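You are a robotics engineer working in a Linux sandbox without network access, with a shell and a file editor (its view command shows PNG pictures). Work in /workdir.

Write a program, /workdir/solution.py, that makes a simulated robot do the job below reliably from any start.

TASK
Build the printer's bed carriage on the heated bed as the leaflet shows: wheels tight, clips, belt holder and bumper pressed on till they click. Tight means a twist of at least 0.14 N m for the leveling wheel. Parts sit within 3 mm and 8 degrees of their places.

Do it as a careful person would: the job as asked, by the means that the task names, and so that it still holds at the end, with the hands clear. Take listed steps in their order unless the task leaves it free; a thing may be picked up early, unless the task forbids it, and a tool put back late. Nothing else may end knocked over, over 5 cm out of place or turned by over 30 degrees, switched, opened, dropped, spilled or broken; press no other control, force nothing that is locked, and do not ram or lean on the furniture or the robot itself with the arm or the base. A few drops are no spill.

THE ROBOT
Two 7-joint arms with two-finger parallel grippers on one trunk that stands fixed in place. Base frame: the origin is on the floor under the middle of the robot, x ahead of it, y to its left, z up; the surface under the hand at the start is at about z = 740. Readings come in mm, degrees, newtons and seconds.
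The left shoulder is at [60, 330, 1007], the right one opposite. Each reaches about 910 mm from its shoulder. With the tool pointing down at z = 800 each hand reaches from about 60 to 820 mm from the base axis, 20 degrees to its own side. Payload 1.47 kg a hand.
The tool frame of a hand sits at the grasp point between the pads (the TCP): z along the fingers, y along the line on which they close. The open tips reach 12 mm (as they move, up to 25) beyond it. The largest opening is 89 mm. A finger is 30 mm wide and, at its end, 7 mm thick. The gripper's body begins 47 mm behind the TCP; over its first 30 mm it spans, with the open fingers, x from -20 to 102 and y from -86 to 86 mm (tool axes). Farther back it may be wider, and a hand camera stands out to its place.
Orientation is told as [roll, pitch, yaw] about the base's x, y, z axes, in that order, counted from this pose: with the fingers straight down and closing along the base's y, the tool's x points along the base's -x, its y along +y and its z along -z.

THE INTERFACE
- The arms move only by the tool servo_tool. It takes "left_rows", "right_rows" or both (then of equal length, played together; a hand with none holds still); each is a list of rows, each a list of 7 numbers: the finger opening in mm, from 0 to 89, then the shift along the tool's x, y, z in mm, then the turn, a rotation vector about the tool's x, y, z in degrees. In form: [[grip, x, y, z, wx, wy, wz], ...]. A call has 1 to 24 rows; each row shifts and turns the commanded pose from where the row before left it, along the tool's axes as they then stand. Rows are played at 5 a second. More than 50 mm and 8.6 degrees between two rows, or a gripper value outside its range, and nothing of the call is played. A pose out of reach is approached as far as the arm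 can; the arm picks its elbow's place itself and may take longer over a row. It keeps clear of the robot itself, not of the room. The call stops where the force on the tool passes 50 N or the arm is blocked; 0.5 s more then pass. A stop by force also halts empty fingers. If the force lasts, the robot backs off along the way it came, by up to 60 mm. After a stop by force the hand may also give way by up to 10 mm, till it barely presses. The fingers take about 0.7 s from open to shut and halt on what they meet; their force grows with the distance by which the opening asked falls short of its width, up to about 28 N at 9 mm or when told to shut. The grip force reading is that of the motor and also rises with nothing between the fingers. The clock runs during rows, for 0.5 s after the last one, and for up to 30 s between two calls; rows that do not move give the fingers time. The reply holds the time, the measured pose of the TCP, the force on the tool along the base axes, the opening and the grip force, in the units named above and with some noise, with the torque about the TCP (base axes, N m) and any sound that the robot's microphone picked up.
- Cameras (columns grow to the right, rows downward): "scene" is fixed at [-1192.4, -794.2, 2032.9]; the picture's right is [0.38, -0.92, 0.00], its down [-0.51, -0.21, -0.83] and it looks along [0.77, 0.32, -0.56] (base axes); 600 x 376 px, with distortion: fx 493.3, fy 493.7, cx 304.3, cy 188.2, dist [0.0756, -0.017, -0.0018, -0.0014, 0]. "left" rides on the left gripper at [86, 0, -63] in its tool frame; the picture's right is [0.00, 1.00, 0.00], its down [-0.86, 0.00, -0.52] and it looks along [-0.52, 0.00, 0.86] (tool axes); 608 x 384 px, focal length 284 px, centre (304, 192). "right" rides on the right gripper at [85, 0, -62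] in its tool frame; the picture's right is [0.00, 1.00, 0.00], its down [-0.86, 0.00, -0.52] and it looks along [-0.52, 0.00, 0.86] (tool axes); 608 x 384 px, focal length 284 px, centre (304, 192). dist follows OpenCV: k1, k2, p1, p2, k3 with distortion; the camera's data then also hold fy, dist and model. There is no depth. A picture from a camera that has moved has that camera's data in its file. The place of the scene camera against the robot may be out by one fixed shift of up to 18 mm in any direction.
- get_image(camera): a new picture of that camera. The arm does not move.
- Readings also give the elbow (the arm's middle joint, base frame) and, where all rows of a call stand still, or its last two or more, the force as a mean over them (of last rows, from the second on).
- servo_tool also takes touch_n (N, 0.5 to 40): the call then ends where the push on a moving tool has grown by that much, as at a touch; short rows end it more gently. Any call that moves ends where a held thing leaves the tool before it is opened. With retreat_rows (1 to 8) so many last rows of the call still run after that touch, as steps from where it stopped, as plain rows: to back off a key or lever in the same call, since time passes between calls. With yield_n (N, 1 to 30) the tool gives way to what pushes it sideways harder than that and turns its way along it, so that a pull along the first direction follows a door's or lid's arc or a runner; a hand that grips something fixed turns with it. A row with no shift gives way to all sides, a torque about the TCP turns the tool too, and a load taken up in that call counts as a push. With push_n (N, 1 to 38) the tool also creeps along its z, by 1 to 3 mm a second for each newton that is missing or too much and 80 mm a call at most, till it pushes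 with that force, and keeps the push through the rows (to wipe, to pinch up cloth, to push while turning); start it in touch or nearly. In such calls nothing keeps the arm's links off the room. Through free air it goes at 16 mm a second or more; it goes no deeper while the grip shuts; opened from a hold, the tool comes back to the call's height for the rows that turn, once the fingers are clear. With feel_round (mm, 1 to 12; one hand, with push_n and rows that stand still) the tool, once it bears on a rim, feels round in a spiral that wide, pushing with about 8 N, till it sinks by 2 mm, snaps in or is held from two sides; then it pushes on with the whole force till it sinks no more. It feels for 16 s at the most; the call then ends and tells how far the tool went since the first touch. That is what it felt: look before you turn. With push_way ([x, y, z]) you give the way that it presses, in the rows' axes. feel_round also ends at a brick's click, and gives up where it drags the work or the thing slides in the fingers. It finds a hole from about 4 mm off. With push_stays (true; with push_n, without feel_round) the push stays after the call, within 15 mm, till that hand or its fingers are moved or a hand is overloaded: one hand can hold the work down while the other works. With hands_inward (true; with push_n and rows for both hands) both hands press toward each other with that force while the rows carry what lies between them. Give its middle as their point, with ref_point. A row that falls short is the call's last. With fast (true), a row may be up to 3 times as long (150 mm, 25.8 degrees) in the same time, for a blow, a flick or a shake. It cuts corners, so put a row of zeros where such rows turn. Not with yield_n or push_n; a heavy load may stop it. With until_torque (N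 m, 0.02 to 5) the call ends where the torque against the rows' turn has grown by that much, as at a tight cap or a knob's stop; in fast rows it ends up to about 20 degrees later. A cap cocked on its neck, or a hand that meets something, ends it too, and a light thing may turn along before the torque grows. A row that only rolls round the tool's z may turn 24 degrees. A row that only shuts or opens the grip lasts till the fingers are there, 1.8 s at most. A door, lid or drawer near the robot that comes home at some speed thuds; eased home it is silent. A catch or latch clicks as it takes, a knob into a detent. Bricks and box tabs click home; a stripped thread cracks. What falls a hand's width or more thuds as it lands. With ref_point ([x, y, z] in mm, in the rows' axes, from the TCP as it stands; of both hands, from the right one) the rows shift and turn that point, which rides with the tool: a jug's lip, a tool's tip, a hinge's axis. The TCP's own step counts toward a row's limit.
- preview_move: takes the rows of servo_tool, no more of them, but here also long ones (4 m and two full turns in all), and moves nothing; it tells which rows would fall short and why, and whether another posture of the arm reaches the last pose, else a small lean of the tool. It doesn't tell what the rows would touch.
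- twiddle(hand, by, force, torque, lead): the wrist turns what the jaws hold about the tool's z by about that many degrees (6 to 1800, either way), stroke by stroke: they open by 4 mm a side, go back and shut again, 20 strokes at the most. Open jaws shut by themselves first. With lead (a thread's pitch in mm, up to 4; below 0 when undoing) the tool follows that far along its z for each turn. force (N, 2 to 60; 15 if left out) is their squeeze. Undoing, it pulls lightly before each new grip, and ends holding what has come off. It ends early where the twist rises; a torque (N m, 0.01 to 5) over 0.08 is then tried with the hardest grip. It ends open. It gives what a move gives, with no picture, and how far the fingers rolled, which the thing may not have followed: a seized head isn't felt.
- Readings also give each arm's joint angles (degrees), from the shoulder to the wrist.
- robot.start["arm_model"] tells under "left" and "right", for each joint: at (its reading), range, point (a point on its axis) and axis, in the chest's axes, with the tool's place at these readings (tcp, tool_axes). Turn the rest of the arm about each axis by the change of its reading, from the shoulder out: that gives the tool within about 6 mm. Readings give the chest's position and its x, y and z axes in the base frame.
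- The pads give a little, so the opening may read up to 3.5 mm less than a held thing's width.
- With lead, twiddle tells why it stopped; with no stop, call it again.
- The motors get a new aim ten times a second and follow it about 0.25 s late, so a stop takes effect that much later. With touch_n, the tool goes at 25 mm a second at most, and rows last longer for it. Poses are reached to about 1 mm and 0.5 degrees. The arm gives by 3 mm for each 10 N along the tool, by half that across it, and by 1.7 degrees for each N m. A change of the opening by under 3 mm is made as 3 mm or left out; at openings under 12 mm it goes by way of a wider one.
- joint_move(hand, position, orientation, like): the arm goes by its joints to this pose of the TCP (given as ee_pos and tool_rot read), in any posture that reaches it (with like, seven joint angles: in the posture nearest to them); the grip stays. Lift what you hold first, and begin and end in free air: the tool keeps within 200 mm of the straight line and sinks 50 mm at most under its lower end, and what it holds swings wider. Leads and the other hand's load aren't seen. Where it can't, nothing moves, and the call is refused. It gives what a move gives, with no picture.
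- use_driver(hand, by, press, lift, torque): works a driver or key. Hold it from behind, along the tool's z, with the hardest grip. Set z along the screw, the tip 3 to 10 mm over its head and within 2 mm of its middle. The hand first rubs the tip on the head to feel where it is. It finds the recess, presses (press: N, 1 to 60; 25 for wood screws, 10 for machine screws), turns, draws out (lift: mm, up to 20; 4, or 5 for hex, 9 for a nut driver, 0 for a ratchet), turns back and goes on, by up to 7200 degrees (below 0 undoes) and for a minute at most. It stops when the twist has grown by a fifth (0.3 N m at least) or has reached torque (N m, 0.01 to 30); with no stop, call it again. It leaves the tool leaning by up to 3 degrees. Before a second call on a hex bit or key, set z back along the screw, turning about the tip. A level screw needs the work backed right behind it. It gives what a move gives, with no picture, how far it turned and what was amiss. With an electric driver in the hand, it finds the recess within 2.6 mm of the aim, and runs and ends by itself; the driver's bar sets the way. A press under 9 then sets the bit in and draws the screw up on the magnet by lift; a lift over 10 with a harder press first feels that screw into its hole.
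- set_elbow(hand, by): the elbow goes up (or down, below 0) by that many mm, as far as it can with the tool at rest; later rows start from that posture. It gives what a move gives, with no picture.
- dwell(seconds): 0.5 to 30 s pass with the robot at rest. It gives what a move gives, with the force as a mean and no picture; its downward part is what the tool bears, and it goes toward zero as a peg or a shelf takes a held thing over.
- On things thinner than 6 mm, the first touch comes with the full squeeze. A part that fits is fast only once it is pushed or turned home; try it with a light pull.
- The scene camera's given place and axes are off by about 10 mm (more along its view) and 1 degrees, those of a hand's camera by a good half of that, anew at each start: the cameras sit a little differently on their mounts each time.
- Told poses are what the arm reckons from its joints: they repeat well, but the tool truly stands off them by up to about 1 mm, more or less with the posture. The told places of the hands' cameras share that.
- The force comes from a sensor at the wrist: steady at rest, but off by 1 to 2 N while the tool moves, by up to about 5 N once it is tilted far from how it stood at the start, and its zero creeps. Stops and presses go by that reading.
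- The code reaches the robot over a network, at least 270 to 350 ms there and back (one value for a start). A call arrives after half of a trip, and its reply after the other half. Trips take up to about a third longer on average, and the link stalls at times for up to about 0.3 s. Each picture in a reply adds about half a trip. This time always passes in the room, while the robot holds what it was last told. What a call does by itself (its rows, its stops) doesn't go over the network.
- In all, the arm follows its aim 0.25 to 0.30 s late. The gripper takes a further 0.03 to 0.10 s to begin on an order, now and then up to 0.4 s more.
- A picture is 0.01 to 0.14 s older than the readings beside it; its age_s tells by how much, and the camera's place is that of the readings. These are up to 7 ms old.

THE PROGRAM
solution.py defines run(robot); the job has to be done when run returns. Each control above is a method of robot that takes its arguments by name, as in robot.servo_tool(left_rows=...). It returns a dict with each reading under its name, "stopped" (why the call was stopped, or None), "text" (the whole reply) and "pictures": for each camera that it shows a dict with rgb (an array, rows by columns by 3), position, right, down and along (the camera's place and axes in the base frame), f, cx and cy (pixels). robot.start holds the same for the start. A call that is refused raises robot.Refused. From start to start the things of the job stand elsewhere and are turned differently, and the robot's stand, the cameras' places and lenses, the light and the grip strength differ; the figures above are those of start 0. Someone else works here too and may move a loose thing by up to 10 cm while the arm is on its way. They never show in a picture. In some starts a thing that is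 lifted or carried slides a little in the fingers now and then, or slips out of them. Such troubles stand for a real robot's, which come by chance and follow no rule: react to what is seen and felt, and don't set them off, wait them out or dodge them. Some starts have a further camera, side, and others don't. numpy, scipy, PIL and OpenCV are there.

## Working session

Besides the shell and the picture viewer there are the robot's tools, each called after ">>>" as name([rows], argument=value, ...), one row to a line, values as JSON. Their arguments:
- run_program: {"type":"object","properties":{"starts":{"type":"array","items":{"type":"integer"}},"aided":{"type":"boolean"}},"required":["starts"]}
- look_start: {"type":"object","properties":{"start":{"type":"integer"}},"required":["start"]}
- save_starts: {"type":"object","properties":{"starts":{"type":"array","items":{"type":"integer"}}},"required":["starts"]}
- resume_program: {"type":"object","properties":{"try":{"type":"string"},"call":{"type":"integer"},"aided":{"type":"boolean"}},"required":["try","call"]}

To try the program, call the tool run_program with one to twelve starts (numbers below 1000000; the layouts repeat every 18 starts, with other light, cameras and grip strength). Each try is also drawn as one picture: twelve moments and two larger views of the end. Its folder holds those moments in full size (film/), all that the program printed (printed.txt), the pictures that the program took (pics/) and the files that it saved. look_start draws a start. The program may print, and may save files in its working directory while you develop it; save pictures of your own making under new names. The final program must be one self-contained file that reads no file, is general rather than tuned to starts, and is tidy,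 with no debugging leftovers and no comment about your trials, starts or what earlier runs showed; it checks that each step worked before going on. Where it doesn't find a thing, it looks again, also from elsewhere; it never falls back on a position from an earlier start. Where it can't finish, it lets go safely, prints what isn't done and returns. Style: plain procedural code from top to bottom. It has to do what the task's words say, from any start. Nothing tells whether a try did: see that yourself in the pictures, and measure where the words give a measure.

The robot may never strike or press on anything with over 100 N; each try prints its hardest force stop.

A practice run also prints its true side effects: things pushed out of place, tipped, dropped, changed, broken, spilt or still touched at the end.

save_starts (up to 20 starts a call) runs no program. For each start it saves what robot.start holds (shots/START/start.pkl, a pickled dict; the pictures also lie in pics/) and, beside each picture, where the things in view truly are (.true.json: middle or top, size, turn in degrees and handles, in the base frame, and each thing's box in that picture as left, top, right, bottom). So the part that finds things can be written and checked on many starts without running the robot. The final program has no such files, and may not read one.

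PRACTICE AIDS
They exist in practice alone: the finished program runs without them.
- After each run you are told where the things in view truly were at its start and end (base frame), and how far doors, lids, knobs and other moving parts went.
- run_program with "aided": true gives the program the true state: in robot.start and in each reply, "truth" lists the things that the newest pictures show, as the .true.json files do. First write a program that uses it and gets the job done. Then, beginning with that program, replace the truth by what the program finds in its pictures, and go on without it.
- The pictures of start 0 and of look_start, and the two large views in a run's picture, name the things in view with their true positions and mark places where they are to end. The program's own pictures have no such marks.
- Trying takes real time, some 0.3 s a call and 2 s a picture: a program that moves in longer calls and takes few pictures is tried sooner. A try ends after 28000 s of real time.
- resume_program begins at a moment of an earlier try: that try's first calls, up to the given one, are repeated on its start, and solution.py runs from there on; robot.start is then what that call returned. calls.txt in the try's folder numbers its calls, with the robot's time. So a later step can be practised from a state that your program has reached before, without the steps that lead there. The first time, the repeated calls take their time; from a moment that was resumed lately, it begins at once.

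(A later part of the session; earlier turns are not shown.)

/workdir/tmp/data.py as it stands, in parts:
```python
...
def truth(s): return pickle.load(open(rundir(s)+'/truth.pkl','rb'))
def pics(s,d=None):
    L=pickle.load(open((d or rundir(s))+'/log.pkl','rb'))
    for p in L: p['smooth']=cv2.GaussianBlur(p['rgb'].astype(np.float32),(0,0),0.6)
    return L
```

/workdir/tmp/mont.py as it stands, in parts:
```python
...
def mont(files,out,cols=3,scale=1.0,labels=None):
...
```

```bash
cd /workdir && ls && ls src tmp runs
```

```text
pics
probe.sh
runs
shots
solution.py
src
start0
tmp
runs:
002_start1
003_start0
004_start0
005_start0
006_start2
007_start0
007_start2
007_start5
008_start0
009_start0
010_start0
011_start0
012_start0
013_start0
014_start0
015_start0
016_start0
017_start0
018_start0
019_start1
019_start2
019_start3
020_start0
020_start10
020_start4
020_start5
020_start6
020_start7
020_start8
020_start9
021_start11
021_start12
021_start13
021_start14
021_start15
021_start16
021_start17

src:
a_geom.py
b_model.py
c_shapes.py
d_fit.py
e_arms.py
f_look.py

tmp:
a.png
b.png
ba.pkl
ba.py
base.py
c.png
data.py
dev.py
geo.py
mont.py
p1.py
p2.py
p3.py
p4.py
p5.py
p6.py
p7.py
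p8.py
p9.py
parts0.py
probelib.py
t1.py
t2.py
t3.py
tab.py
```

```bash
cd /workdir && cat src/a_geom.py src/b_model.py src/c_shapes.py
```

```text
"""Build the printer's bed carriage as the leaflet shows.

Lengths are in mm and angles in degrees. A pose is a 4 x 4 matrix. Every thing
has a model of convex bodies, which is fitted to the edges in the pictures of
the hand cameras.
"""
import itertools

import cv2
import numpy as np
from scipy.optimize import least_squares
from scipy.spatial import ConvexHull
from scipy.spatial.transform import Rotation

HANDS = ("left", "right")
TABLE = 740.0
UP = np.array([0.0, 0.0, 1.0])


# ---------------------------------------------------------------- poses

def pose(shift=(0, 0, 0), turn=(0, 0, 0)):
    matrix = np.eye(4)
    matrix[:3, :3] = Rotation.from_rotvec(np.radians(turn)).as_matrix()
    matrix[:3, 3] = shift
    return matrix


def level(x, y, z, yaw=0.0):
    return pose((x, y, z), (0, 0, yaw))


def shifted(matrix, shift):
    return pose(shift) @ matrix


def raised(matrix, height):
    return shifted(matrix, (0, 0, height))


def inverse(matrix):
    return np.linalg.inv(matrix)


def carry(matrix, points):
    return np.asarray(points, float) @ matrix[:3, :3].T + matrix[:3, 3]


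def turn_of(matrix):
    return Rotation.from_matrix(matrix[:3, :3]).as_rotvec(degrees=True)


def bearing_of(vector):
    return float(np.degrees(np.arctan2(vector[1], vector[0])))


def heading(angle):
    return np.array([np.cos(np.radians(angle)), np.sin(np.radians(angle)), 0.0])


def wrap(angle, period=360.0):
    return (angle + period / 2) % period - period / 2


def length(vector):
    return float(np.linalg.norm(vector))


def flat_gap(one, other):
    return length(one[:2, 3] - other[:2, 3])


def nudged(matrix, change, axes):
    """The pose shifted, and turned about its own origin, along the given axes."""
    result = pose(turn=axes @ change[3:]) @ matrix
    result[:3, 3] = matrix[:3, 3] + axes @ change[:3]
    return result


# ---------------------------------------------------------------- models

def body(points):
    """A convex body: corners, face planes, and edges with their two face normals."""
    points = np.asarray(points, float)
    hull = ConvexHull(points)
    normals = hull.equations[:, :3]
    edges = []
    for face, corners in enumerate(hull.simplices):
        for k, other in enumerate(hull.neighbors[face]):
            if other > face and normals[face] @ normals[other] < 0.9999:
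                edges.append([*points[np.delete(corners, k)], normals[face], normals[other]])
    return {"points": points[hull.vertices], "edges": np.array(edges),
            "planes": np.unique(hull.equations.round(5), axis=0)}


def box(xs, ys, zs):
    return body(list(itertools.product(xs, ys, zs)))


def circle(x, y, z, radius, sides=24):
    return np.array([(x, y, z) + radius * heading(360 * k / sides) for k in range(sides)])


def lathe(x, y, profile, place=np.eye(4), sides=24):
    rings = [circle(x, y, z, radius, sides) for z, radius in profile]
    return body(carry(place, np.vstack(rings)))


def line_mark(corners, normal=UP):
    """A closed line on a face, such as the rim of a hole."""
    corners = np.asarray(corners, float)
    ends = np.roll(corners, 1, axis=0)
    return np.array([[a, b, normal, normal] for a, b in zip(corners, ends)])


def square_mark(x0, x1, y0, y1, z):
    return line_mark([(x0, y0, z), (x1, y0, z), (x1, y1, z), (x0, y1, z)])


def model(bodies, marks=(), step=1.2):
    """Bodies and marks, with sample points along all their edges."""
    rows = []
    for a, b, one, other in np.vstack([each["edges"] for each in bodies] + list(marks)):
        span = length(b - a)
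        count = max(1, round(span / step))
        sharp = one @ other < 0.8 or one @ other > 0.9999
        for k in range(count):
            rows.append([*(a + (b - a) * (k + 0.5) / count), *((b - a) / span), *one, *other, sharp])
    rows = np.array(rows)
    return {"bodies": bodies, "points": np.vstack([each["points"] for each in bodies]),
            "at": rows[:, :3], "way": rows[:, 3:6], "one": rows[:, 6:9], "other": rows[:, 9:12],
            "sharp": rows[:, 12] > 0}


SIDES = (-1, 1)
CORNERS = [(85, 85), (85, -85), (-85, -85), (-85, 85)]
SEATS = [(34.3, 42), (0, -42), (-34.3, 42)]
BED_TOP = 749.0
SCREW_HEIGHT = 28.0
ON_ITS_SIDE = pose((0, 0, 7.5), (0, 90, 0))


def both_sides(xs, ys, zs):
    return [box(xs, side * np.array(ys), zs) for side in SIDES]


def spacer_model(height):
    return model([lathe(0, 0, [(0, 8), (height, 8)])],
                 [line_mark(circle(0, 0, height, 2.4, 12)), line_mark(circle(0, 0, 0, 2.4, 12), -UP)])


def lobed_ring(z, radius, depth):
    return [(radius + depth * np.cos(np.radians(10 * angle))) * heading(angle) + z * UP
            for angle in np.arange(0, 360, 6)]


def seat_bodies(x, y):
    bodies = [box((x - 15.7, x + 15.7), (y - 11.3, y + 11.3), (4, 9.5))]
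    for along, across in itertools.product(SIDES, SIDES):
        bodies.append(box((x + along * 8.6, x + along * 15.7), (y + across * 11, y + across * 15), (4, 9.5)))
    return bodies


SHAPES = {
    "cover": model([box((-9, 9), (-20, 8.5), (0, 3)), box((1, 21), (-45, -20), (0, 16))],
                   [line_mark(circle(0, 0, 3, 2.5, 12))], 1.5),
    "short spacer": spacer_model(15),
    "tall spacer": spacer_model(18),
    "wheel": model([lathe(0, 0, [(0, 18.8), (14, 18.8)], sides=40)],
                   [line_mark(circle(0, 0, 14, 2.0, 12))], 1.5),
    "bearing": model([lathe(0, 0, [(-12, 7.5), (12, 7.5)], ON_ITS_SIDE)],
                     [line_mark(carry(ON_ITS_SIDE, circle(0, 0, 12 * end, 5.8, 16)), end * heading(0))
                      for end in SIDES]),
    "clip": model([box((-8, 8), (-15, 15), (18.5, 22))] + both_sides((-8, 8), (12, 15), (0, 18.5))),
    "bumper": model([lathe(0, 0, [(0, 8), (16, 8), (18, 6)])]),
    "holder": model([box((-9, 9), (-15, 15), (0, 10))] + both_sides((-9, 9), (1.3, 11), (10, 20))),
}
PLATE = model(
    [box(side * np.array([74, 96]), (-97, 97), (0, 4)) for side in SIDES]
    + both_sides((-74, 74), (27, 57), (0, 4)) + [box((-12.5, 12.5), (-27, 27), (0, 4))]
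    + [each for seat in SEATS for each in seat_bodies(*seat)]
    + [lathe(0, 8 * side, [(4, 2), (9, 2)], sides=12) for side in SIDES]
    + [lathe(-85, 0, [(4, 2.5), (11.5, 2.5)], sides=12)],
    [line_mark(circle(x, y, 4, 2.75, 12)) for x, y in CORNERS], 2.0)
BED = model(
    [box((-124, 124), (-124, 124), (-9, -4)), box((-109.7, 109.7), (-109.7, 109.7), (-4, 0)),
     box((90.2, 102), (44.2, 61.8), (0, 7))]
    + [each for side in SIDES for each in both_sides(side * np.array([110.7, 124]), (57.8, 102), (-4, 2))]
    + [each for side in SIDES for each in both_sides(side * np.array([57.8, 102]), (110.7, 124), (-4, 2))]
    + [lathe(x, y, [(0, 2), (SCREW_HEIGHT - 0.3, 2)], sides=12) for x, y in CORNERS], (), 3.0)
```

```bash
cd /workdir && cat src/d_fit.py src/e_arms.py src/f_look.py
```

```text
# ---------------------------------------------------------------- fitting models to pictures

def project(picture, points):
    """Columns and rows of points that are given in the base frame."""
    local = carry(inverse(picture["camera"]), points)
    return picture["centre"] + picture["f"] * local[..., :2] / np.maximum(local[..., 2:], 1.0)


def onto_height(picture, pixels, z):
    """Where the rays through these pixels meet the level plane at z."""
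    slopes = (np.asarray(pixels, float) - picture["centre"]) / picture["f"]
    rays = np.concatenate([slopes, np.ones_like(slopes[..., :1])], -1) @ picture["camera"][:3, :3].T
    eye = picture["camera"][:3, 3]
    return eye + rays * (z - eye[2]) / np.minimum(rays[..., 2:], -0.05)


def hidden(points, eye, bodies, margin):
    """Which points lie behind, or inside, bodies that are grown by the margin."""
    result = np.zeros(len(points), bool)
    for each in bodies:
        planes = each["planes"]
        outside = points @ planes[:, :3].T + planes[:, 3] - margin
        rate = (eye - points) @ planes[:, :3].T
        crossing = -outside / np.where(np.abs(rate) < 1e-9, 1e-9, rate)
        enter = np.where(rate <= -1e-9, crossing, 0).max(1)
        leave = np.where(rate > -1e-9, crossing, 1).min(1)
        result |= enter < leave
    return result


def visible_edges(picture, shape, place):
    """Edge points of a model that the picture shows, and the edges' normals in it."""
    eye = picture["camera"][:3, 3]
    local_eye = carry(inverse(place), eye)
    sight = local_eye - shape["at"]
    one, other = (sight * shape["one"]).sum(1) > 0, (sight * shape["other"]).sum(1) > 0
    chosen = np.flatnonzero((one != other) | (shape["sharp"] & one & other))
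    pixels = project(picture, carry(place, shape["at"][chosen]))
    limits = np.array(picture["rgb"].shape[1::-1]) - 5
    chosen = chosen[((pixels > 4) & (pixels < limits)).all(1)]
    chosen = chosen[~hidden(shape["at"][chosen], local_eye, shape["bodies"], -0.1)]
    for bodies, where in picture["blockers"]:
        back = inverse(where)
        chosen = chosen[~hidden(carry(back @ place, shape["at"][chosen]), carry(back, eye), bodies, 0.8)]
    points = shape["at"][chosen]
    along = (project(picture, carry(place, points + 0.1 * shape["way"][chosen]))
             - project(picture, carry(place, points)))
    along /= np.linalg.norm(along, axis=1, keepdims=True) + 1e-12
    return points, along[:, ::-1] * [1, -1]


def edge_profiles(picture, pixels, normals, reach):
    """The colour gradient along each normal, every half pixel out to the reach."""
    steps = np.arange(-2 * reach - 1, 2 * reach + 2) / 2
    total = 0
    for aside in (-1, 0, 1):
        start = pixels + aside * normals[:, ::-1] * [1, -1]
        grid = (start[:, None] + steps[None, :, None] * normals[:, None]).astype(np.float32)
        total = total + cv2.remap(picture["smooth"], grid, None, cv2.INTER_CUBIC,
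                                  borderMode=cv2.BORDER_REPLICATE)
    return np.linalg.norm(total[:, 2:] - total[:, :-2], axis=2) / 3


def nearest_edges(profiles, width):
    """Offset in pixels and strength of the likeliest edge in each profile."""
    offsets = (np.arange(profiles.shape[1]) - profiles.shape[1] // 2) / 2
    peaks = np.zeros_like(profiles)
    inner = profiles[:, 1:-1]
    peaks[:, 1:-1] = inner * (inner >= profiles[:, :-2]) * (inner > profiles[:, 2:])
    strength = peaks ** 2 / (peaks ** 2 + 10.0 ** 2)
    best = (strength * np.exp(-0.5 * (offsets / width) ** 2)).argmax(1).clip(1, len(offsets) - 2)
    rows = np.arange(len(profiles))
    low, middle, high = (profiles[rows, best + k] for k in (-1, 0, 1))
    fine = (0.5 * (low - high) / np.minimum(low - 2 * middle + high, -1e-6)).clip(-0.5, 0.5)
    return offsets[best] + fine / 2, strength[rows, best]


def edge_rates(picture, points, normals, place, axes):
    """Pixels along the normals for each mm of shift and each degree of turn."""
    world = carry(place, points)
    pixels = project(picture, world)
    moves = [np.broadcast_to(axis, world.shape) for axis in axes.T]
    moves += [np.radians(np.cross(axis, world - place[:3, 3])) for axis in axes.T]
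    rates = [((project(picture, world + 0.01 * move) - pixels) * normals).sum(1) * 100 for move in moves]
    return pixels, np.stack(rates, 1)


def search(picture, shape, place, spread, axes):
    """Of all poses within the spread, the one whose edges the picture bears out best."""
    points, normals = visible_edges(picture, shape, place)
    if len(points) < 12:
        return place
    thin = slice(None, None, 1 + len(points) // 500)
    points, normals = points[thin], normals[thin]
    pixels, rates = edge_rates(picture, points, normals, place, axes)
    _, sizes, ways = np.linalg.svd(rates * spread / np.sqrt(len(points)), full_matrices=False)
    pitch = 0.7
    while np.prod(2 * np.floor(2.2 * sizes / pitch) + 1) > 12000:
        pitch *= 1.15
    counts = np.floor(2.2 * sizes / pitch)
    grid = np.array(list(itertools.product(*[np.arange(-n, n + 1) * pitch / max(size, 1e-9)
                                             for n, size in zip(counts, sizes)])))
    changes = grid @ ways * spread
    moves = (changes @ rates.T).astype(np.float32)
    reach = int(min(np.abs(moves).max(), 70)) + 2
    profiles = edge_profiles(picture, pixels, normals, reach)
    profiles = cv2.dilate(profiles, np.ones((1, 2 * int(pitch) + 1)))
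    profiles = profiles / (profiles + 15.0)
    columns = (2 * (moves + reach) + 0.5).astype(np.int32).clip(0, 4 * reach)
    scores = profiles[np.arange(len(points)), columns].mean(1) - 0.004 * (grid ** 2).sum(1)
    return nudged(place, changes[scores.argmax()], axes)


def edge_terms(picture, shape, place, axes, width):
    """Offsets to the edges in the picture, their weights, and their rates of change."""
    points, normals = visible_edges(picture, shape, place)
    if len(points) < 6:
        return np.zeros(0), np.zeros(0), np.zeros((0, 6))
    pixels, rates = edge_rates(picture, points, normals, place, axes)
    offsets, strength = nearest_edges(edge_profiles(picture, pixels, normals, int(2 * width) + 2), width)
    return offsets, strength / (1 + (offsets / (0.6 * width)) ** 2) ** 2, rates


def fit(pictures, shape, guess, spread, axes=np.eye(3), start=None):
    """The pose near the guess that fits the pictures, and the share of edges found.

    The spread tells how far the guess may be off: three shifts and three turns.
    """
    spread = np.maximum(np.array(spread, float), 1e-3)
    place = search(pictures[-1], shape, guess, spread, axes) if start is None else start
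    share = 0.0
    for width in (2.5, 2.0, 1.5, 1.2, 1.0, 1.0):
        terms = [edge_terms(picture, shape, place, axes, width) for picture in pictures]
        offsets, weights, rates = (np.concatenate(column) for column in zip(*terms))
        if len(offsets) < 12:
            return place, 0.0
        so_far = np.concatenate([(place[:3, 3] - guess[:3, 3]) @ axes, turn_of(place @ inverse(guess)) @ axes])
        normal = rates.T @ (rates * weights[:, None]) + np.diag(spread ** -2)
        place = nudged(place, np.linalg.solve(normal, rates.T @ (weights * offsets) - so_far / spread ** 2), axes)
        share = float((weights > 0.15).mean())
    return place, share




# ---------------------------------------------------------------- moving the arms

SHOULDERS = {"left": np.array([60.0, 330.0, 1007.0]), "right": np.array([60.0, -330.0, 1007.0])}
FINGERS_DOWN = pose(turn=(180, 0, 0))
UPPER_ARM, FOREARM, WRIST_OFFSET, HAND_LENGTH = 297.7, 351.2, 76.0, 247.0
WIDE_OPEN = 89.0
cell = {}


def order(control, **arguments):
    cell["reply"] = getattr(cell["robot"], control)(**arguments)
    return cell["reply"]


def reading(hand, name):
    return cell["reply"][f"{hand}_{name}"]


def tool(hand):
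    matrix = pose(reading(hand, "ee_pos"))
    turned = Rotation.from_euler("xyz", reading(hand, "tool_rot"), degrees=True).as_matrix()
    matrix[:3, :3] = turned @ np.diag([-1, 1, -1])
    return matrix


def hand_pose(position, side, lean=0.0):
    """The tool with its camera toward the bearing side; a lean above 0 lifts the camera."""
    return level(*position, side) @ pose(turn=(0, -lean, 0)) @ FINGERS_DOWN


def outward(hand, position):
    return bearing_of(np.asarray(position)[:2] - SHOULDERS[hand][:2])


def tilt_and_side(matrix):
    """The turn that tilts the tool from straight down, and its camera's bearing before that."""
    axis = np.cross(-UP, matrix[:3, 2])
    tilt = axis / max(length(axis), 1e-9) * np.degrees(np.arctan2(length(axis), -matrix[2, 2]))
    return tilt, bearing_of(pose(turn=-tilt)[:3, :3] @ matrix[:3, 0])


def wrist_twist(hand, matrix):
    return wrap(tilt_and_side(matrix)[1] - outward(hand, matrix[:3, 3]))


def route(hand, start, goal, twist, stride):
    """Poses along the straight line, turning the way that keeps the wrist within its range."""
    tilts, sides = zip(tilt_and_side(start), tilt_and_side(goal))
    twist += wrap(wrist_twist(hand, start) - twist)
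    swing = wrist_twist(hand, goal) - twist + outward(hand, goal[:3, 3]) - outward(hand, start[:3, 3])
    if abs(wrap(swing)) < 3 and flat_gap(start, goal) < 60:
        swing = wrap(swing)
    way = goal[:3, 3] - start[:3, 3]
    count = int(max(length(way) / stride, (length(tilts[1] - tilts[0]) + abs(swing)) / 8)) + 1
    return [pose(start[:3, 3] + k * way, tilts[0] + k * (tilts[1] - tilts[0]))
            @ hand_pose((0, 0, 0), sides[0] + k * swing) for k in np.arange(1, count + 1) / count]


def rows_through(hand, goals, grip, stride=45.0):
    poses = [cell["aim"][hand]]
    twist = reading(hand, "joint angles")[6] * np.sign(SHOULDERS[hand][1])
    for goal in goals:
        poses += route(hand, poses[-1], goal, twist, stride)
        twist = wrist_twist(hand, goal)
    steps = [inverse(one) @ other for one, other in zip(poses, poses[1:])]
    return [[float(value) for value in (grip, *step[:3, 3], *turn_of(step))] for step in steps]


def move(hand, *goals, grip=None, stride=45.0, **options):
    """Go through the goals; true if the last one was reached."""
    if grip is not None:
        cell["grip"][hand] = float(np.clip(grip, 0, WIDE_OPEN))
    rows = rows_through(hand, goals, cell["grip"][hand], stride)
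    for first in range(0, len(rows), 24):
        reply = order("servo_tool", **{f"{hand}_rows": rows[first:first + 24]}, **options)
        if reply["stopped"] or "out of reach" in reply["text"]:
            cell["aim"][hand] = tool(hand)
            return False
    cell["aim"][hand] = goals[-1]
    return True


def set_grip(hand, opening):
    move(hand, cell["aim"][hand], grip=opening)


def settle(hand, goal, within=0.2, tries=5):
    """Correct the aim until the measured pose meets the goal."""
    for _ in range(tries):
        miss = inverse(tool(hand)) @ goal
        if flat_gap(tool(hand), goal) < within and length(miss[:3, 3]) < 4 * within:
            break
        move(hand, cell["aim"][hand] @ pose(0.8 * miss[:3, 3], 0.5 * turn_of(miss)))


def upright_posture(hand, matrix):
    """Joint angles for a tool that points straight down, with the elbow up."""
    out = length(matrix[:2, 3] - SHOULDERS[hand][:2]) - WRIST_OFFSET
    up = matrix[2, 3] + HAND_LENGTH - SHOULDERS[hand][2]
    span, slope = np.hypot(out, up), np.degrees(np.arctan2(out, up))
    upper, fore = (np.degrees(np.arccos(np.clip((one ** 2 + span ** 2 - other ** 2) / (2 * one * span), -1, 1)))
                   for one, other in ((UPPER_ARM, FOREARM), (FOREARM, UPPER_ARM)))
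    shoulder = slope - upper - 10.2
    elbow = slope + fore + 12.8 - shoulder
    side = np.sign(SHOULDERS[hand][1])
    return [float(angle) for angle in (-side * outward(hand, matrix[:3, 3]), shoulder, 0, elbow, 0,
                                       180 - shoulder - elbow, side * wrist_twist(hand, matrix))]


def straighten(hand, goal):
    """Turn the hand to the goal by the joints, which also puts the elbow up."""
    posture = upright_posture(hand, goal)
    if np.abs(np.array(reading(hand, "joint angles")) - posture).max() > 25:
        order("joint_move", hand=hand, position=goal[:3, 3].tolist(), like=posture,
              orientation=[0.0, 0.0, float(wrap(bearing_of(goal[:3, 0]) + 180))])
        cell["aim"][hand] = tool(hand)


def waypoint(hand, matrix, height, twist):
    spot = np.array([*matrix[:2, 3], max(height, matrix[2, 3])])
    return hand_pose(spot, outward(hand, spot) + twist)


def travel(hand, goal, height=850.0, grip=None):
    twist = np.clip(reading(hand, "joint angles")[6] * np.sign(SHOULDERS[hand][1]), -150, 150)
    here = cell["aim"][hand]
    done = move(hand, raised(here, max(0, height - here[2, 3])), waypoint(hand, goal, height, twist), grip=grip)
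    straighten(hand, waypoint(hand, goal, height, wrist_twist(hand, goal)))
    return done and move(hand, goal)


# ---------------------------------------------------------------- looking

def tip_reach(opening):
    """How far the finger tips stand beyond the TCP."""
    return 25.0 - 12.8 * ((opening - 18) / 71) ** 2


def finger_bodies(opening):
    return both_sides((-15, 15), (opening / 2, opening / 2 + 14), (-60, tip_reach(opening)))


def take_picture(hand):
    shot = cell["robot"].get_image(camera=hand)["pictures"][hand]
    rgb = np.asarray(shot["rgb"])
    return {"rgb": rgb, "smooth": cv2.GaussianBlur(rgb.astype(np.float32), (0, 0), 0.6), "f": shot["f"],
            "centre": np.array([shot["cx"], shot["cy"]]) - 0.5, "hand": hand,
            "tool": tool(hand), "camera": tool(hand) @ cell["mount"][hand],
            "blockers": [(finger_bodies(reading(hand, "width")), tool(hand))]}


def told_mount(hand):
    shot = cell["robot"].start["pictures"][hand]
    camera = pose(shot["position"])
    camera[:3, :3] = Rotation.from_matrix(np.array([shot["right"], shot["down"], shot["along"]]).T).as_matrix()
    return inverse(tool(hand)) @ camera


def viewpoint(hand, target, distance, side, lean):
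    """The tool's pose from which its camera looks straight at the target."""
    turned = hand_pose((0, 0, 0), side, lean)
    return shifted(turned, np.asarray(target) - carry(turned @ cell["mount"][hand], (0, 0, distance)))


def mount_misses(change, mount, bed, sightings):
    """How far the bed's marks fall from where they were seen, with mount and bed changed."""
    mount = mount @ pose(change[:3], change[3:6])
    bed = bed @ level(*change[6:])
    misses = [(project(dict(picture, camera=picture["tool"] @ mount), carry(bed, marks)) - pixels).ravel()
              for picture, marks, pixels in sightings]
    return np.concatenate(misses + [change[:3] / 10, change[3:6], [(bed[2, 3] - BED_TOP) / 0.3]])


def calibrate(pictures, mount, bed):
    """The camera's true mount and the bed's pose, from several pictures of the bed."""
    marks = np.array(list(itertools.product((-100, 0, 100), (-100, 0, 100), [0])), float)
    for spread in ((8, 8, 8, 0.5, 0.5, 1), (1.5, 1.5, 1.5, 0.2, 0.2, 0.2)):
        sightings = []
        for picture in pictures:
            picture["camera"] = picture["tool"] @ mount
            place, share = fit([picture], BED, bed, spread)
            pixels = project(picture, carry(place, marks))
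            inside = (np.abs(pixels - picture["centre"]) < picture["centre"] + 30).all(1)
            if share > 0.4:
                sightings.append((picture, marks[inside], pixels[inside]))
        change = least_squares(mount_misses, np.zeros(10), loss="soft_l1", f_scale=0.5,
                               args=(mount, bed, sightings)).x
        mount, bed = mount @ pose(change[:3], change[3:6]), bed @ level(*change[6:])
    return mount, bed, len(sightings)
```

```bash
cd /workdir && cat tmp/dev.py tmp/data.py tmp/mont.py tmp/probelib.py tmp/p9.py probe.sh; ls runs/020_start5 runs/020_start5/pics; cat runs/020_start5/printed.txt
```

```text
import glob,sys,pickle
exec(''.join(open(f).read() for f in sorted(glob.glob('/workdir/src/[a-y]_*.py'))))
from mont import mont
np.set_printoptions(precision=2,suppress=True,linewidth=170)
def conv(p):
    C=np.eye(4);C[:3,:3]=np.stack([p['right'],p['down'],p['along']],1);C[:3,3]=p['position']
    q=dict(p);q.update(camera=C,centre=np.array([303.5,191.5]),blockers=[],smooth=cv2.GaussianBlur(p['rgb'].astype(np.float32),(0,0),0.6))
    if 'tcp' in p:
        T=np.eye(4);T[:3,:3]=p['R'];T[:3,3]=p['tcp'];q['tool']=T
        w=p['w']/2;q['blockers']=[([box((-17,17),(s*(w-1),s*(w+14)),(-60,15 if w>40 else 26)) for s in (-1,1)],T)]
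    return q
def overlay(p,shape,P,size=380,pad=6,c=None,r=None,dots=True):
    uv=project(p,carry(P,shape['points']));
    if c is None: c=(uv.min(0)+uv.max(0))/2;r=(uv.max(0)-uv.min(0)).max()/2+pad
    k=size/2/r;M=np.array([[-k,0,size/2+k*c[0]],[0,-k,size/2+k*c[1]]])
    im=cv2.warpAffine(p['rgb'][:,:,::-1],M,(size,size),flags=cv2.INTER_CUBIC);im=np.clip(255*(im/255.)**0.75,0,255).astype('u1')
    pts,n=visible_edges(p,shape,P)
    if dots:
      for u in project(p,carry(P,pts)):
        q=M@[*u,1];cv2.circle(im,(int(q[0]*8),int(q[1]*8)),7,(255,255,0),-1,cv2.LINE_AA,3)
    return im
def report(pics,shape,P,minn=8):
    # least-squares offset of every flat face / radius from the edge residuals
    import collections
    rows=[];keys={}
    for p,PP in zip(pics,P if isinstance(P,list) else [P]*len(pics)):
        pts,nr=visible_edges(p,shape,PP)
        if len(pts)<5: continue
        px,rates=edge_rates(p,pts,nr,PP,PP[:3,:3]);off,st=nearest_edges(edge_profiles(p,px,nr,5),1.6)
        from scipy.spatial import cKDTree
        idx=cKDTree(shape['at']).query(pts)[1]
        for j,i in enumerate(idx):
            e={}
            for n in {tuple(shape['one'][i].round(3)),tuple(shape['other'][i].round(3))}:
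                n=np.array(n);a=np.abs(n).argmax()
                k=('xyz'[a],round(pts[j][a],1)) if abs(n[a])>0.999 else ('r',)
                n=np.abs(n) if abs(n[a])>0.999 else n
                e[keys.setdefault(k,len(keys))]=rates[j,:3]@n
            rows.append((e,off[j],st[j]))
    A=np.zeros((len(rows),len(keys)))
    for i,(e,_,_) in enumerate(rows):
        for k,v in e.items(): A[i,k]=v
    b=np.array([r[1] for r in rows]);w0=np.array([r[2] for r in rows]);x=np.zeros(len(keys))
    for it in range(10):
        w=w0/(1+((b-A@x)/0.7)**2);x=np.linalg.solve(A.T@(A*w[:,None])+3*np.eye(len(x)),A.T@(w*b))
    print('   ',' '.join('%s%s:%+.2f'%(k[0],k[1] if len(k)>1 else '',x[i]) for k,i in sorted(keys.items()) if (w*(A[:,i]!=0)).sum()>minn))
from dev import *
def rundir(s): return [d for d in glob.glob('/workdir/runs/0*_start%d'%s) if d.split('/')[-1][:3] in('019','020','021')][0]
def truth(s): return pickle.load(open(rundir(s)+'/truth.pkl','rb'))
def pics(s,d=None):
    L=pickle.load(open((d or rundir(s))+'/log.pkl','rb'))
    for p in L: p['smooth']=cv2.GaussianBlur(p['rgb'].astype(np.float32),(0,0),0.6)
    return L
import sys,cv2,numpy as np
def mont(files,out,cols=3,scale=1.0,labels=None):
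    ims=[]
    for i,f in enumerate(files):
        im=cv2.imread(f) if isinstance(f,str) else f
        if im is None: im=np.zeros((384,608,3),np.uint8)
        im=cv2.resize(im,None,fx=scale,fy=scale,interpolation=cv2.INTER_CUBIC if scale>1 else cv2.INTER_AREA)
        t=labels[i] if labels else (f if isinstance(f,str) else str(i))
        cv2.putText(im,t[-40:],(3,14),0,0.45,(0,255,255),1)
        ims.append(im)
    h=max(i.shape[0] for i in ims);w=max(i.shape[1] for i in ims)
    rows=(len(ims)+cols-1)//cols
    M=np.zeros((rows*h,cols*w,3),np.uint8)
    for k,im in enumerate(ims):
        r,c=divmod(k,cols);M[r*h:r*h+im.shape[0],c*w:c*w+im.shape[1]]=im
    cv2.imwrite(out,M)
if __name__=='__main__':
    mont(sys.argv[4:],sys.argv[1],int(sys.argv[2]),float(sys.argv[3]))

import pickle
LOG=[]
np.set_printoptions(precision=2,suppress=True,linewidth=170)
MOUNT0={'left':None}
def init(robot):
    cell.update(robot=robot,reply=robot.start)
    cell['aim']={h:tool(h) for h in HANDS};cell['grip']={h:(89. if reading(h,'width')>88 else reading(h,'width')) for h in HANDS}
def say(h,tag=''):
    r=cell['reply']; print(tag,h[0],tool(h)[:3,3],r[h+'_tool_rot'],'F',r[h+'_wrist_force'],'T',r[h+'_torque'],'w',r[h+'_width'],r[h+'_gripper_force'],'t',r['clock'],'|',*[l for l in r['text'].split('\n') if not l.startswith(('left_','right_','chest','clock','head','left joints','right joints','stops so far'))])
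def pic(h,tag=''):
    p=take_picture(h);LOG.append({k:v for k,v in p.items() if k!='smooth'}|{'tag':tag});return p
def dump(): pickle.dump(LOG,open('log.pkl','wb'))
def init0(robot):
    init(robot);cell['mount']={'left':pose([86.7, -0.5, -60.35],[-24.5, -24.82, 87.38]),'right':pose([98.89, 4.2, -72.12],[-24.421, -24.347, 87.648])}
def park(o):
    s=1 if o=='left' else -1
    trav(o,hand_pose((300,s*560,1000),outward(o,(300,s*560))))
def still(h,n=2,**kw):
    order('servo_tool',**{h+'_rows':[[cell['grip'][h],0,0,0,0,0,0]]*n},**kw);cell['aim'][h]=tool(h)
def grab(h,P,G,w,shape,tag,spread=(2,2,.3,0,0,0)):
    T=P@G
    trav(h,raised(T,45),grip=w+14)
    P,s=fit([pic(h,tag+' table')],shape,P,spread);print(tag,'seen',P[:3,3],round(bearing_of(P[:3,0]),1),round(s,2));T=P@G
    move(h,raised(T,12));move(h,T,stride=5);settle(h,T,0.3,3)
    set_grip(h,0);say(h,'grip');H=inverse(tool(h))@P
    move(h,raised(T,60))
    Q,s=fit([pic(h,tag+' held')],shape,tool(h)@H,(1,.5,.3,.5,2,.5),tool(h)[:3,:3]);H2=inverse(tool(h))@Q
    print('held',H[:3,3],H2[:3,3],turn_of(inverse(H)@H2),round(s,2))
    return H,H2
def put(h,H,T,depth,shape,tag,push=6,feel=4,w=None,over=40):
    G=T@inverse(H)
    trav(h,raised(G,depth+3));settle(h,raised(G,depth+2),0.3,2);p=pic(h,tag+' above')
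    Q,s2=fit([p],shape,tool(h)@H,(1,.5,.3,.5,2,.5),tool(h)[:3,:3]);print(tag,'above',Q[:3,3]-T[:3,3],turn_of(Q@inverse(T)),round(s2,2))
    if feel: still(h,push_n=push,feel_round=feel)
    else: move(h,raised(G,-2),touch_n=push,stride=1)
    say(h,tag+' in');print('   left',(tool(h)@H)[:3,3]-T[:3,3]);pic(h,tag+' in')
    if w:
        set_grip(h,w);move(h,raised(cell['aim'][h],over))
        Q,s2=fit([pic(h,tag+' done')],shape,T,(1,1,1,2,2,2));print(tag,'done',Q[:3,3]-T[:3,3],turn_of(Q@inverse(T)),round(s2,2))

def trav(h,g,**kw):
    ok=travel(h,g,**kw)
    if not ok: say(h,'TRAVEL FAILED');print(reading(h,'joint angles'));dump();raise SystemExit
_order=order
def order(c,**kw):
    if c=='joint_move': q=reading(kw['hand'],'joint angles');t=cell['reply']['clock']
    r=_order(c,**kw)
    if c=='joint_move' and VERB: print('  jm',np.round(q),np.round(reading(kw['hand'],'joint angles')),'%.1fs'%(r['clock']-t),(tool(kw['hand'])[:3,3]-kw['position']))
    return r
VERB=True
VERB=False
def run(robot):
    init(robot);cell['mount']={h:told_mount(h) for h in HANDS};T={}
    def shot(h,tag):
        pic(h,tag)
        for t in cell['truth']: T[(t['name'],tuple(t['centre']))]=t
    gi=robot.get_image
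    class R:
        def __getattr__(s,k): return getattr(robot,k)
        def get_image(s,**kw):
            r=gi(**kw);cell['truth']=r['truth'];return r
    cell['robot']=R()
    for t in robot.start['truth']: T[(t['name'],tuple(t['centre']))]=t
    for h in HANDS:
        p=tool(h)[:3,3];g=hand_pose((min(p[0],450),np.sign(SHOULDERS[h][1])*max(abs(p[1]),0),max(p[2],1030)),bearing_of(tool(h)[:3,0]))
    for h in HANDS:
        s=np.sign(SHOULDERS[h][1]);p=np.array([380,s*430,1000])
        move(h,pose(p-tool(h)[:3,3])@tool(h));straighten(h,hand_pose(p,0))
    for h in HANDS:
        s=np.sign(SHOULDERS[h][1])
        for x,y,lean in((420,430,31),(520,430,52),(480,120,52),(420,120,31)):
            g=hand_pose((0,0,0),0,lean);g=shifted(g,np.array([x,s*y,1070])-(g@cell['mount'][h])[:3,3])
            if not move(h,g): say(h,'FAIL')
            shot(h,'survey')
        move(h,hand_pose((330,s*500,1000),0))
    pickle.dump(list(T.values()),open('truth.pkl','wb'));dump()
#!/bin/bash
cat src/[a-y]_*.py tmp/probelib.py "$1" > solution.py
runs/020_start5:
calls.txt
film
film.png
log.pkl
pics
printed.txt
solution.py
truth.pkl

runs/020_start5/pics:
000_left.json
000_left.png
000_right.json
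000_right.png
000_scene.json
000_scene.png
000_side.json
000_side.png
013_left.json
013_left.png
015_left.json
015_left.png
018_left.json
018_left.png
020_left.json
020_left.png
024_right.json
024_right.png
026_right.json
026_right.png
029_right.json
029_right.png
031_right.json
031_right.png
```

View /workdir/start0/pics/000_scene.png

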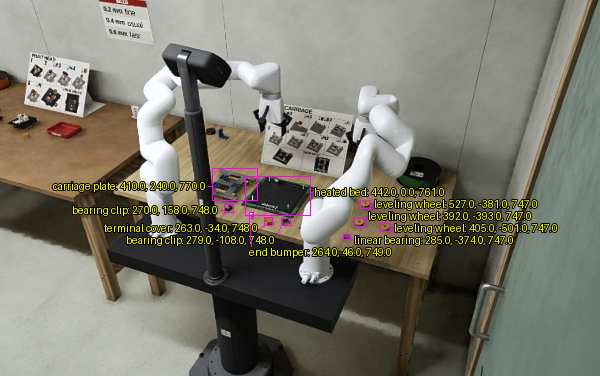

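```bash
cd /workdir/tmp && cat > v1.py <<'E'
from data import *
import sys
for s in map(int,sys.argv[1:]):
    L=pics(s)
    mont([p['rgb'][:,:,::-1].copy() for p in L],'/workdir/tmp/sv%d.png'%s,3,1.0)
E
python v1.py 5 9 14; python - <<'E'
import sys;sys.path.insert(0,'/workdir/tmp')
from data import *
for t in truth(9): print({k:v for k,v in t.items() if k not in('box',)})
E
```

```text
{'name': 'terminal cover', 'centre': [529.0, 616.0, 748.0], 'size': [54.0, 30.0, 16.0], 'yaw': -63.0, 'tilt': 0, 'foot_top_z': [740.0, 756.0]}
{'name': 'short spacer', 'centre': [656.0, -61.0, 747.0], 'size': [16.0, 16.0, 15.0], 'yaw': 53.0, 'tilt': 0, 'foot_top_z': [740.0, 755.0]}
{'name': 'tall spacer', 'centre': [515.0, -41.0, 749.0], 'size': [16.0, 16.0, 18.0], 'yaw': 88.0, 'tilt': 0, 'foot_top_z': [740.0, 758.0]}
{'name': 'tall spacer', 'centre': [814.0, -1.0, 749.0], 'size': [16.0, 16.0, 18.0], 'yaw': 29.0, 'tilt': 0, 'foot_top_z': [740.0, 758.0]}
{'name': 'tall spacer', 'centre': [482.0, 112.0, 749.0], 'size': [16.0, 16.0, 18.0], 'yaw': -136.0, 'tilt': 0, 'foot_top_z': [740.0, 758.0]}
{'name': 'carriage plate', 'centre': [660.0, 410.0, 770.0], 'size': [194.0, 192.0, 12.0], 'yaw': -97.0, 'tilt': 0, 'foot_top_z': [764.0, 776.0]}
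{'name': 'linear bearing', 'centre': [484.0, 236.0, 747.0], 'size': [15.0, 24.0, 15.0], 'yaw': -9.0, 'tilt': 0, 'foot_top_z': [740.0, 755.0]}
{'name': 'linear bearing', 'centre': [638.0, -140.0, 747.0], 'size': [15.0, 24.0, 15.0], 'yaw': -84.0, 'tilt': 0, 'foot_top_z': [740.0, 755.0]}
{'name': 'linear bearing', 'centre': [667.0, -19.0, 747.0], 'size': [15.0, 24.0, 15.0], 'yaw': 69.0, 'tilt': 0, 'foot_top_z': [740.0, 755.0]}
{'name': 'leveling wheel', 'centre': [770.0, -168.0, 747.0], 'size': [39.0, 39.0, 14.0], 'yaw': 152.0, 'tilt': 0, 'foot_top_z': [740.0, 754.0]}
{'name': 'leveling wheel', 'centre': [792.0, 87.0, 747.0], 'size': [39.0, 39.0, 14.0], 'yaw': -74.0, 'tilt': 0, 'foot_top_z': [740.0, 754.0]}
{'name': 'leveling wheel', 'centre': [521.0, -309.0, 747.0], 'size': [39.0, 39.0, 14.0], 'yaw': -73.0, 'tilt': 0, 'foot_top_z': [740.0, 754.0]}
{'name': 'leveling wheel', 'centre': [720.0, -340.0, 747.0], 'size': [39.0, 39.0, 14.0], 'yaw': -89.0, 'tilt': 0, 'foot_top_z': [740.0, 754.0]}
{'name': 'bearing clip', 'centre': [455.0, -239.0, 748.0], 'size': [30.0, 16.0, 22.0], 'yaw': -42.0, 'tilt': 90, 'foot_top_z': [740.0, 756.0]}
{'name': 'bearing clip', 'centre': [458.0, -3.0, 748.0], 'size': [30.0, 16.0, 22.0], 'yaw': 72.0, 'tilt': 90, 'foot_top_z': [740.0, 756.0]}
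{'name': 'bearing clip', 'centre': [837.0, -300.0, 748.0], 'size': [30.0, 16.0, 22.0], 'yaw': -132.0, 'tilt': 90, 'foot_top_z': [740.0, 756.0]}
{'name': 'belt holder', 'centre': [451.0, 340.0, 750.0], 'size': [30.0, 18.0, 21.0], 'yaw': 98.0, 'tilt': 0, 'foot_top_z': [740.0, 761.0]}
{'name': 'end bumper', 'centre': [450.0, 516.0, 749.0], 'size': [16.0, 16.0, 18.0], 'yaw': 169.0, 'tilt': 0, 'foot_top_z': [740.0, 758.0]}
```

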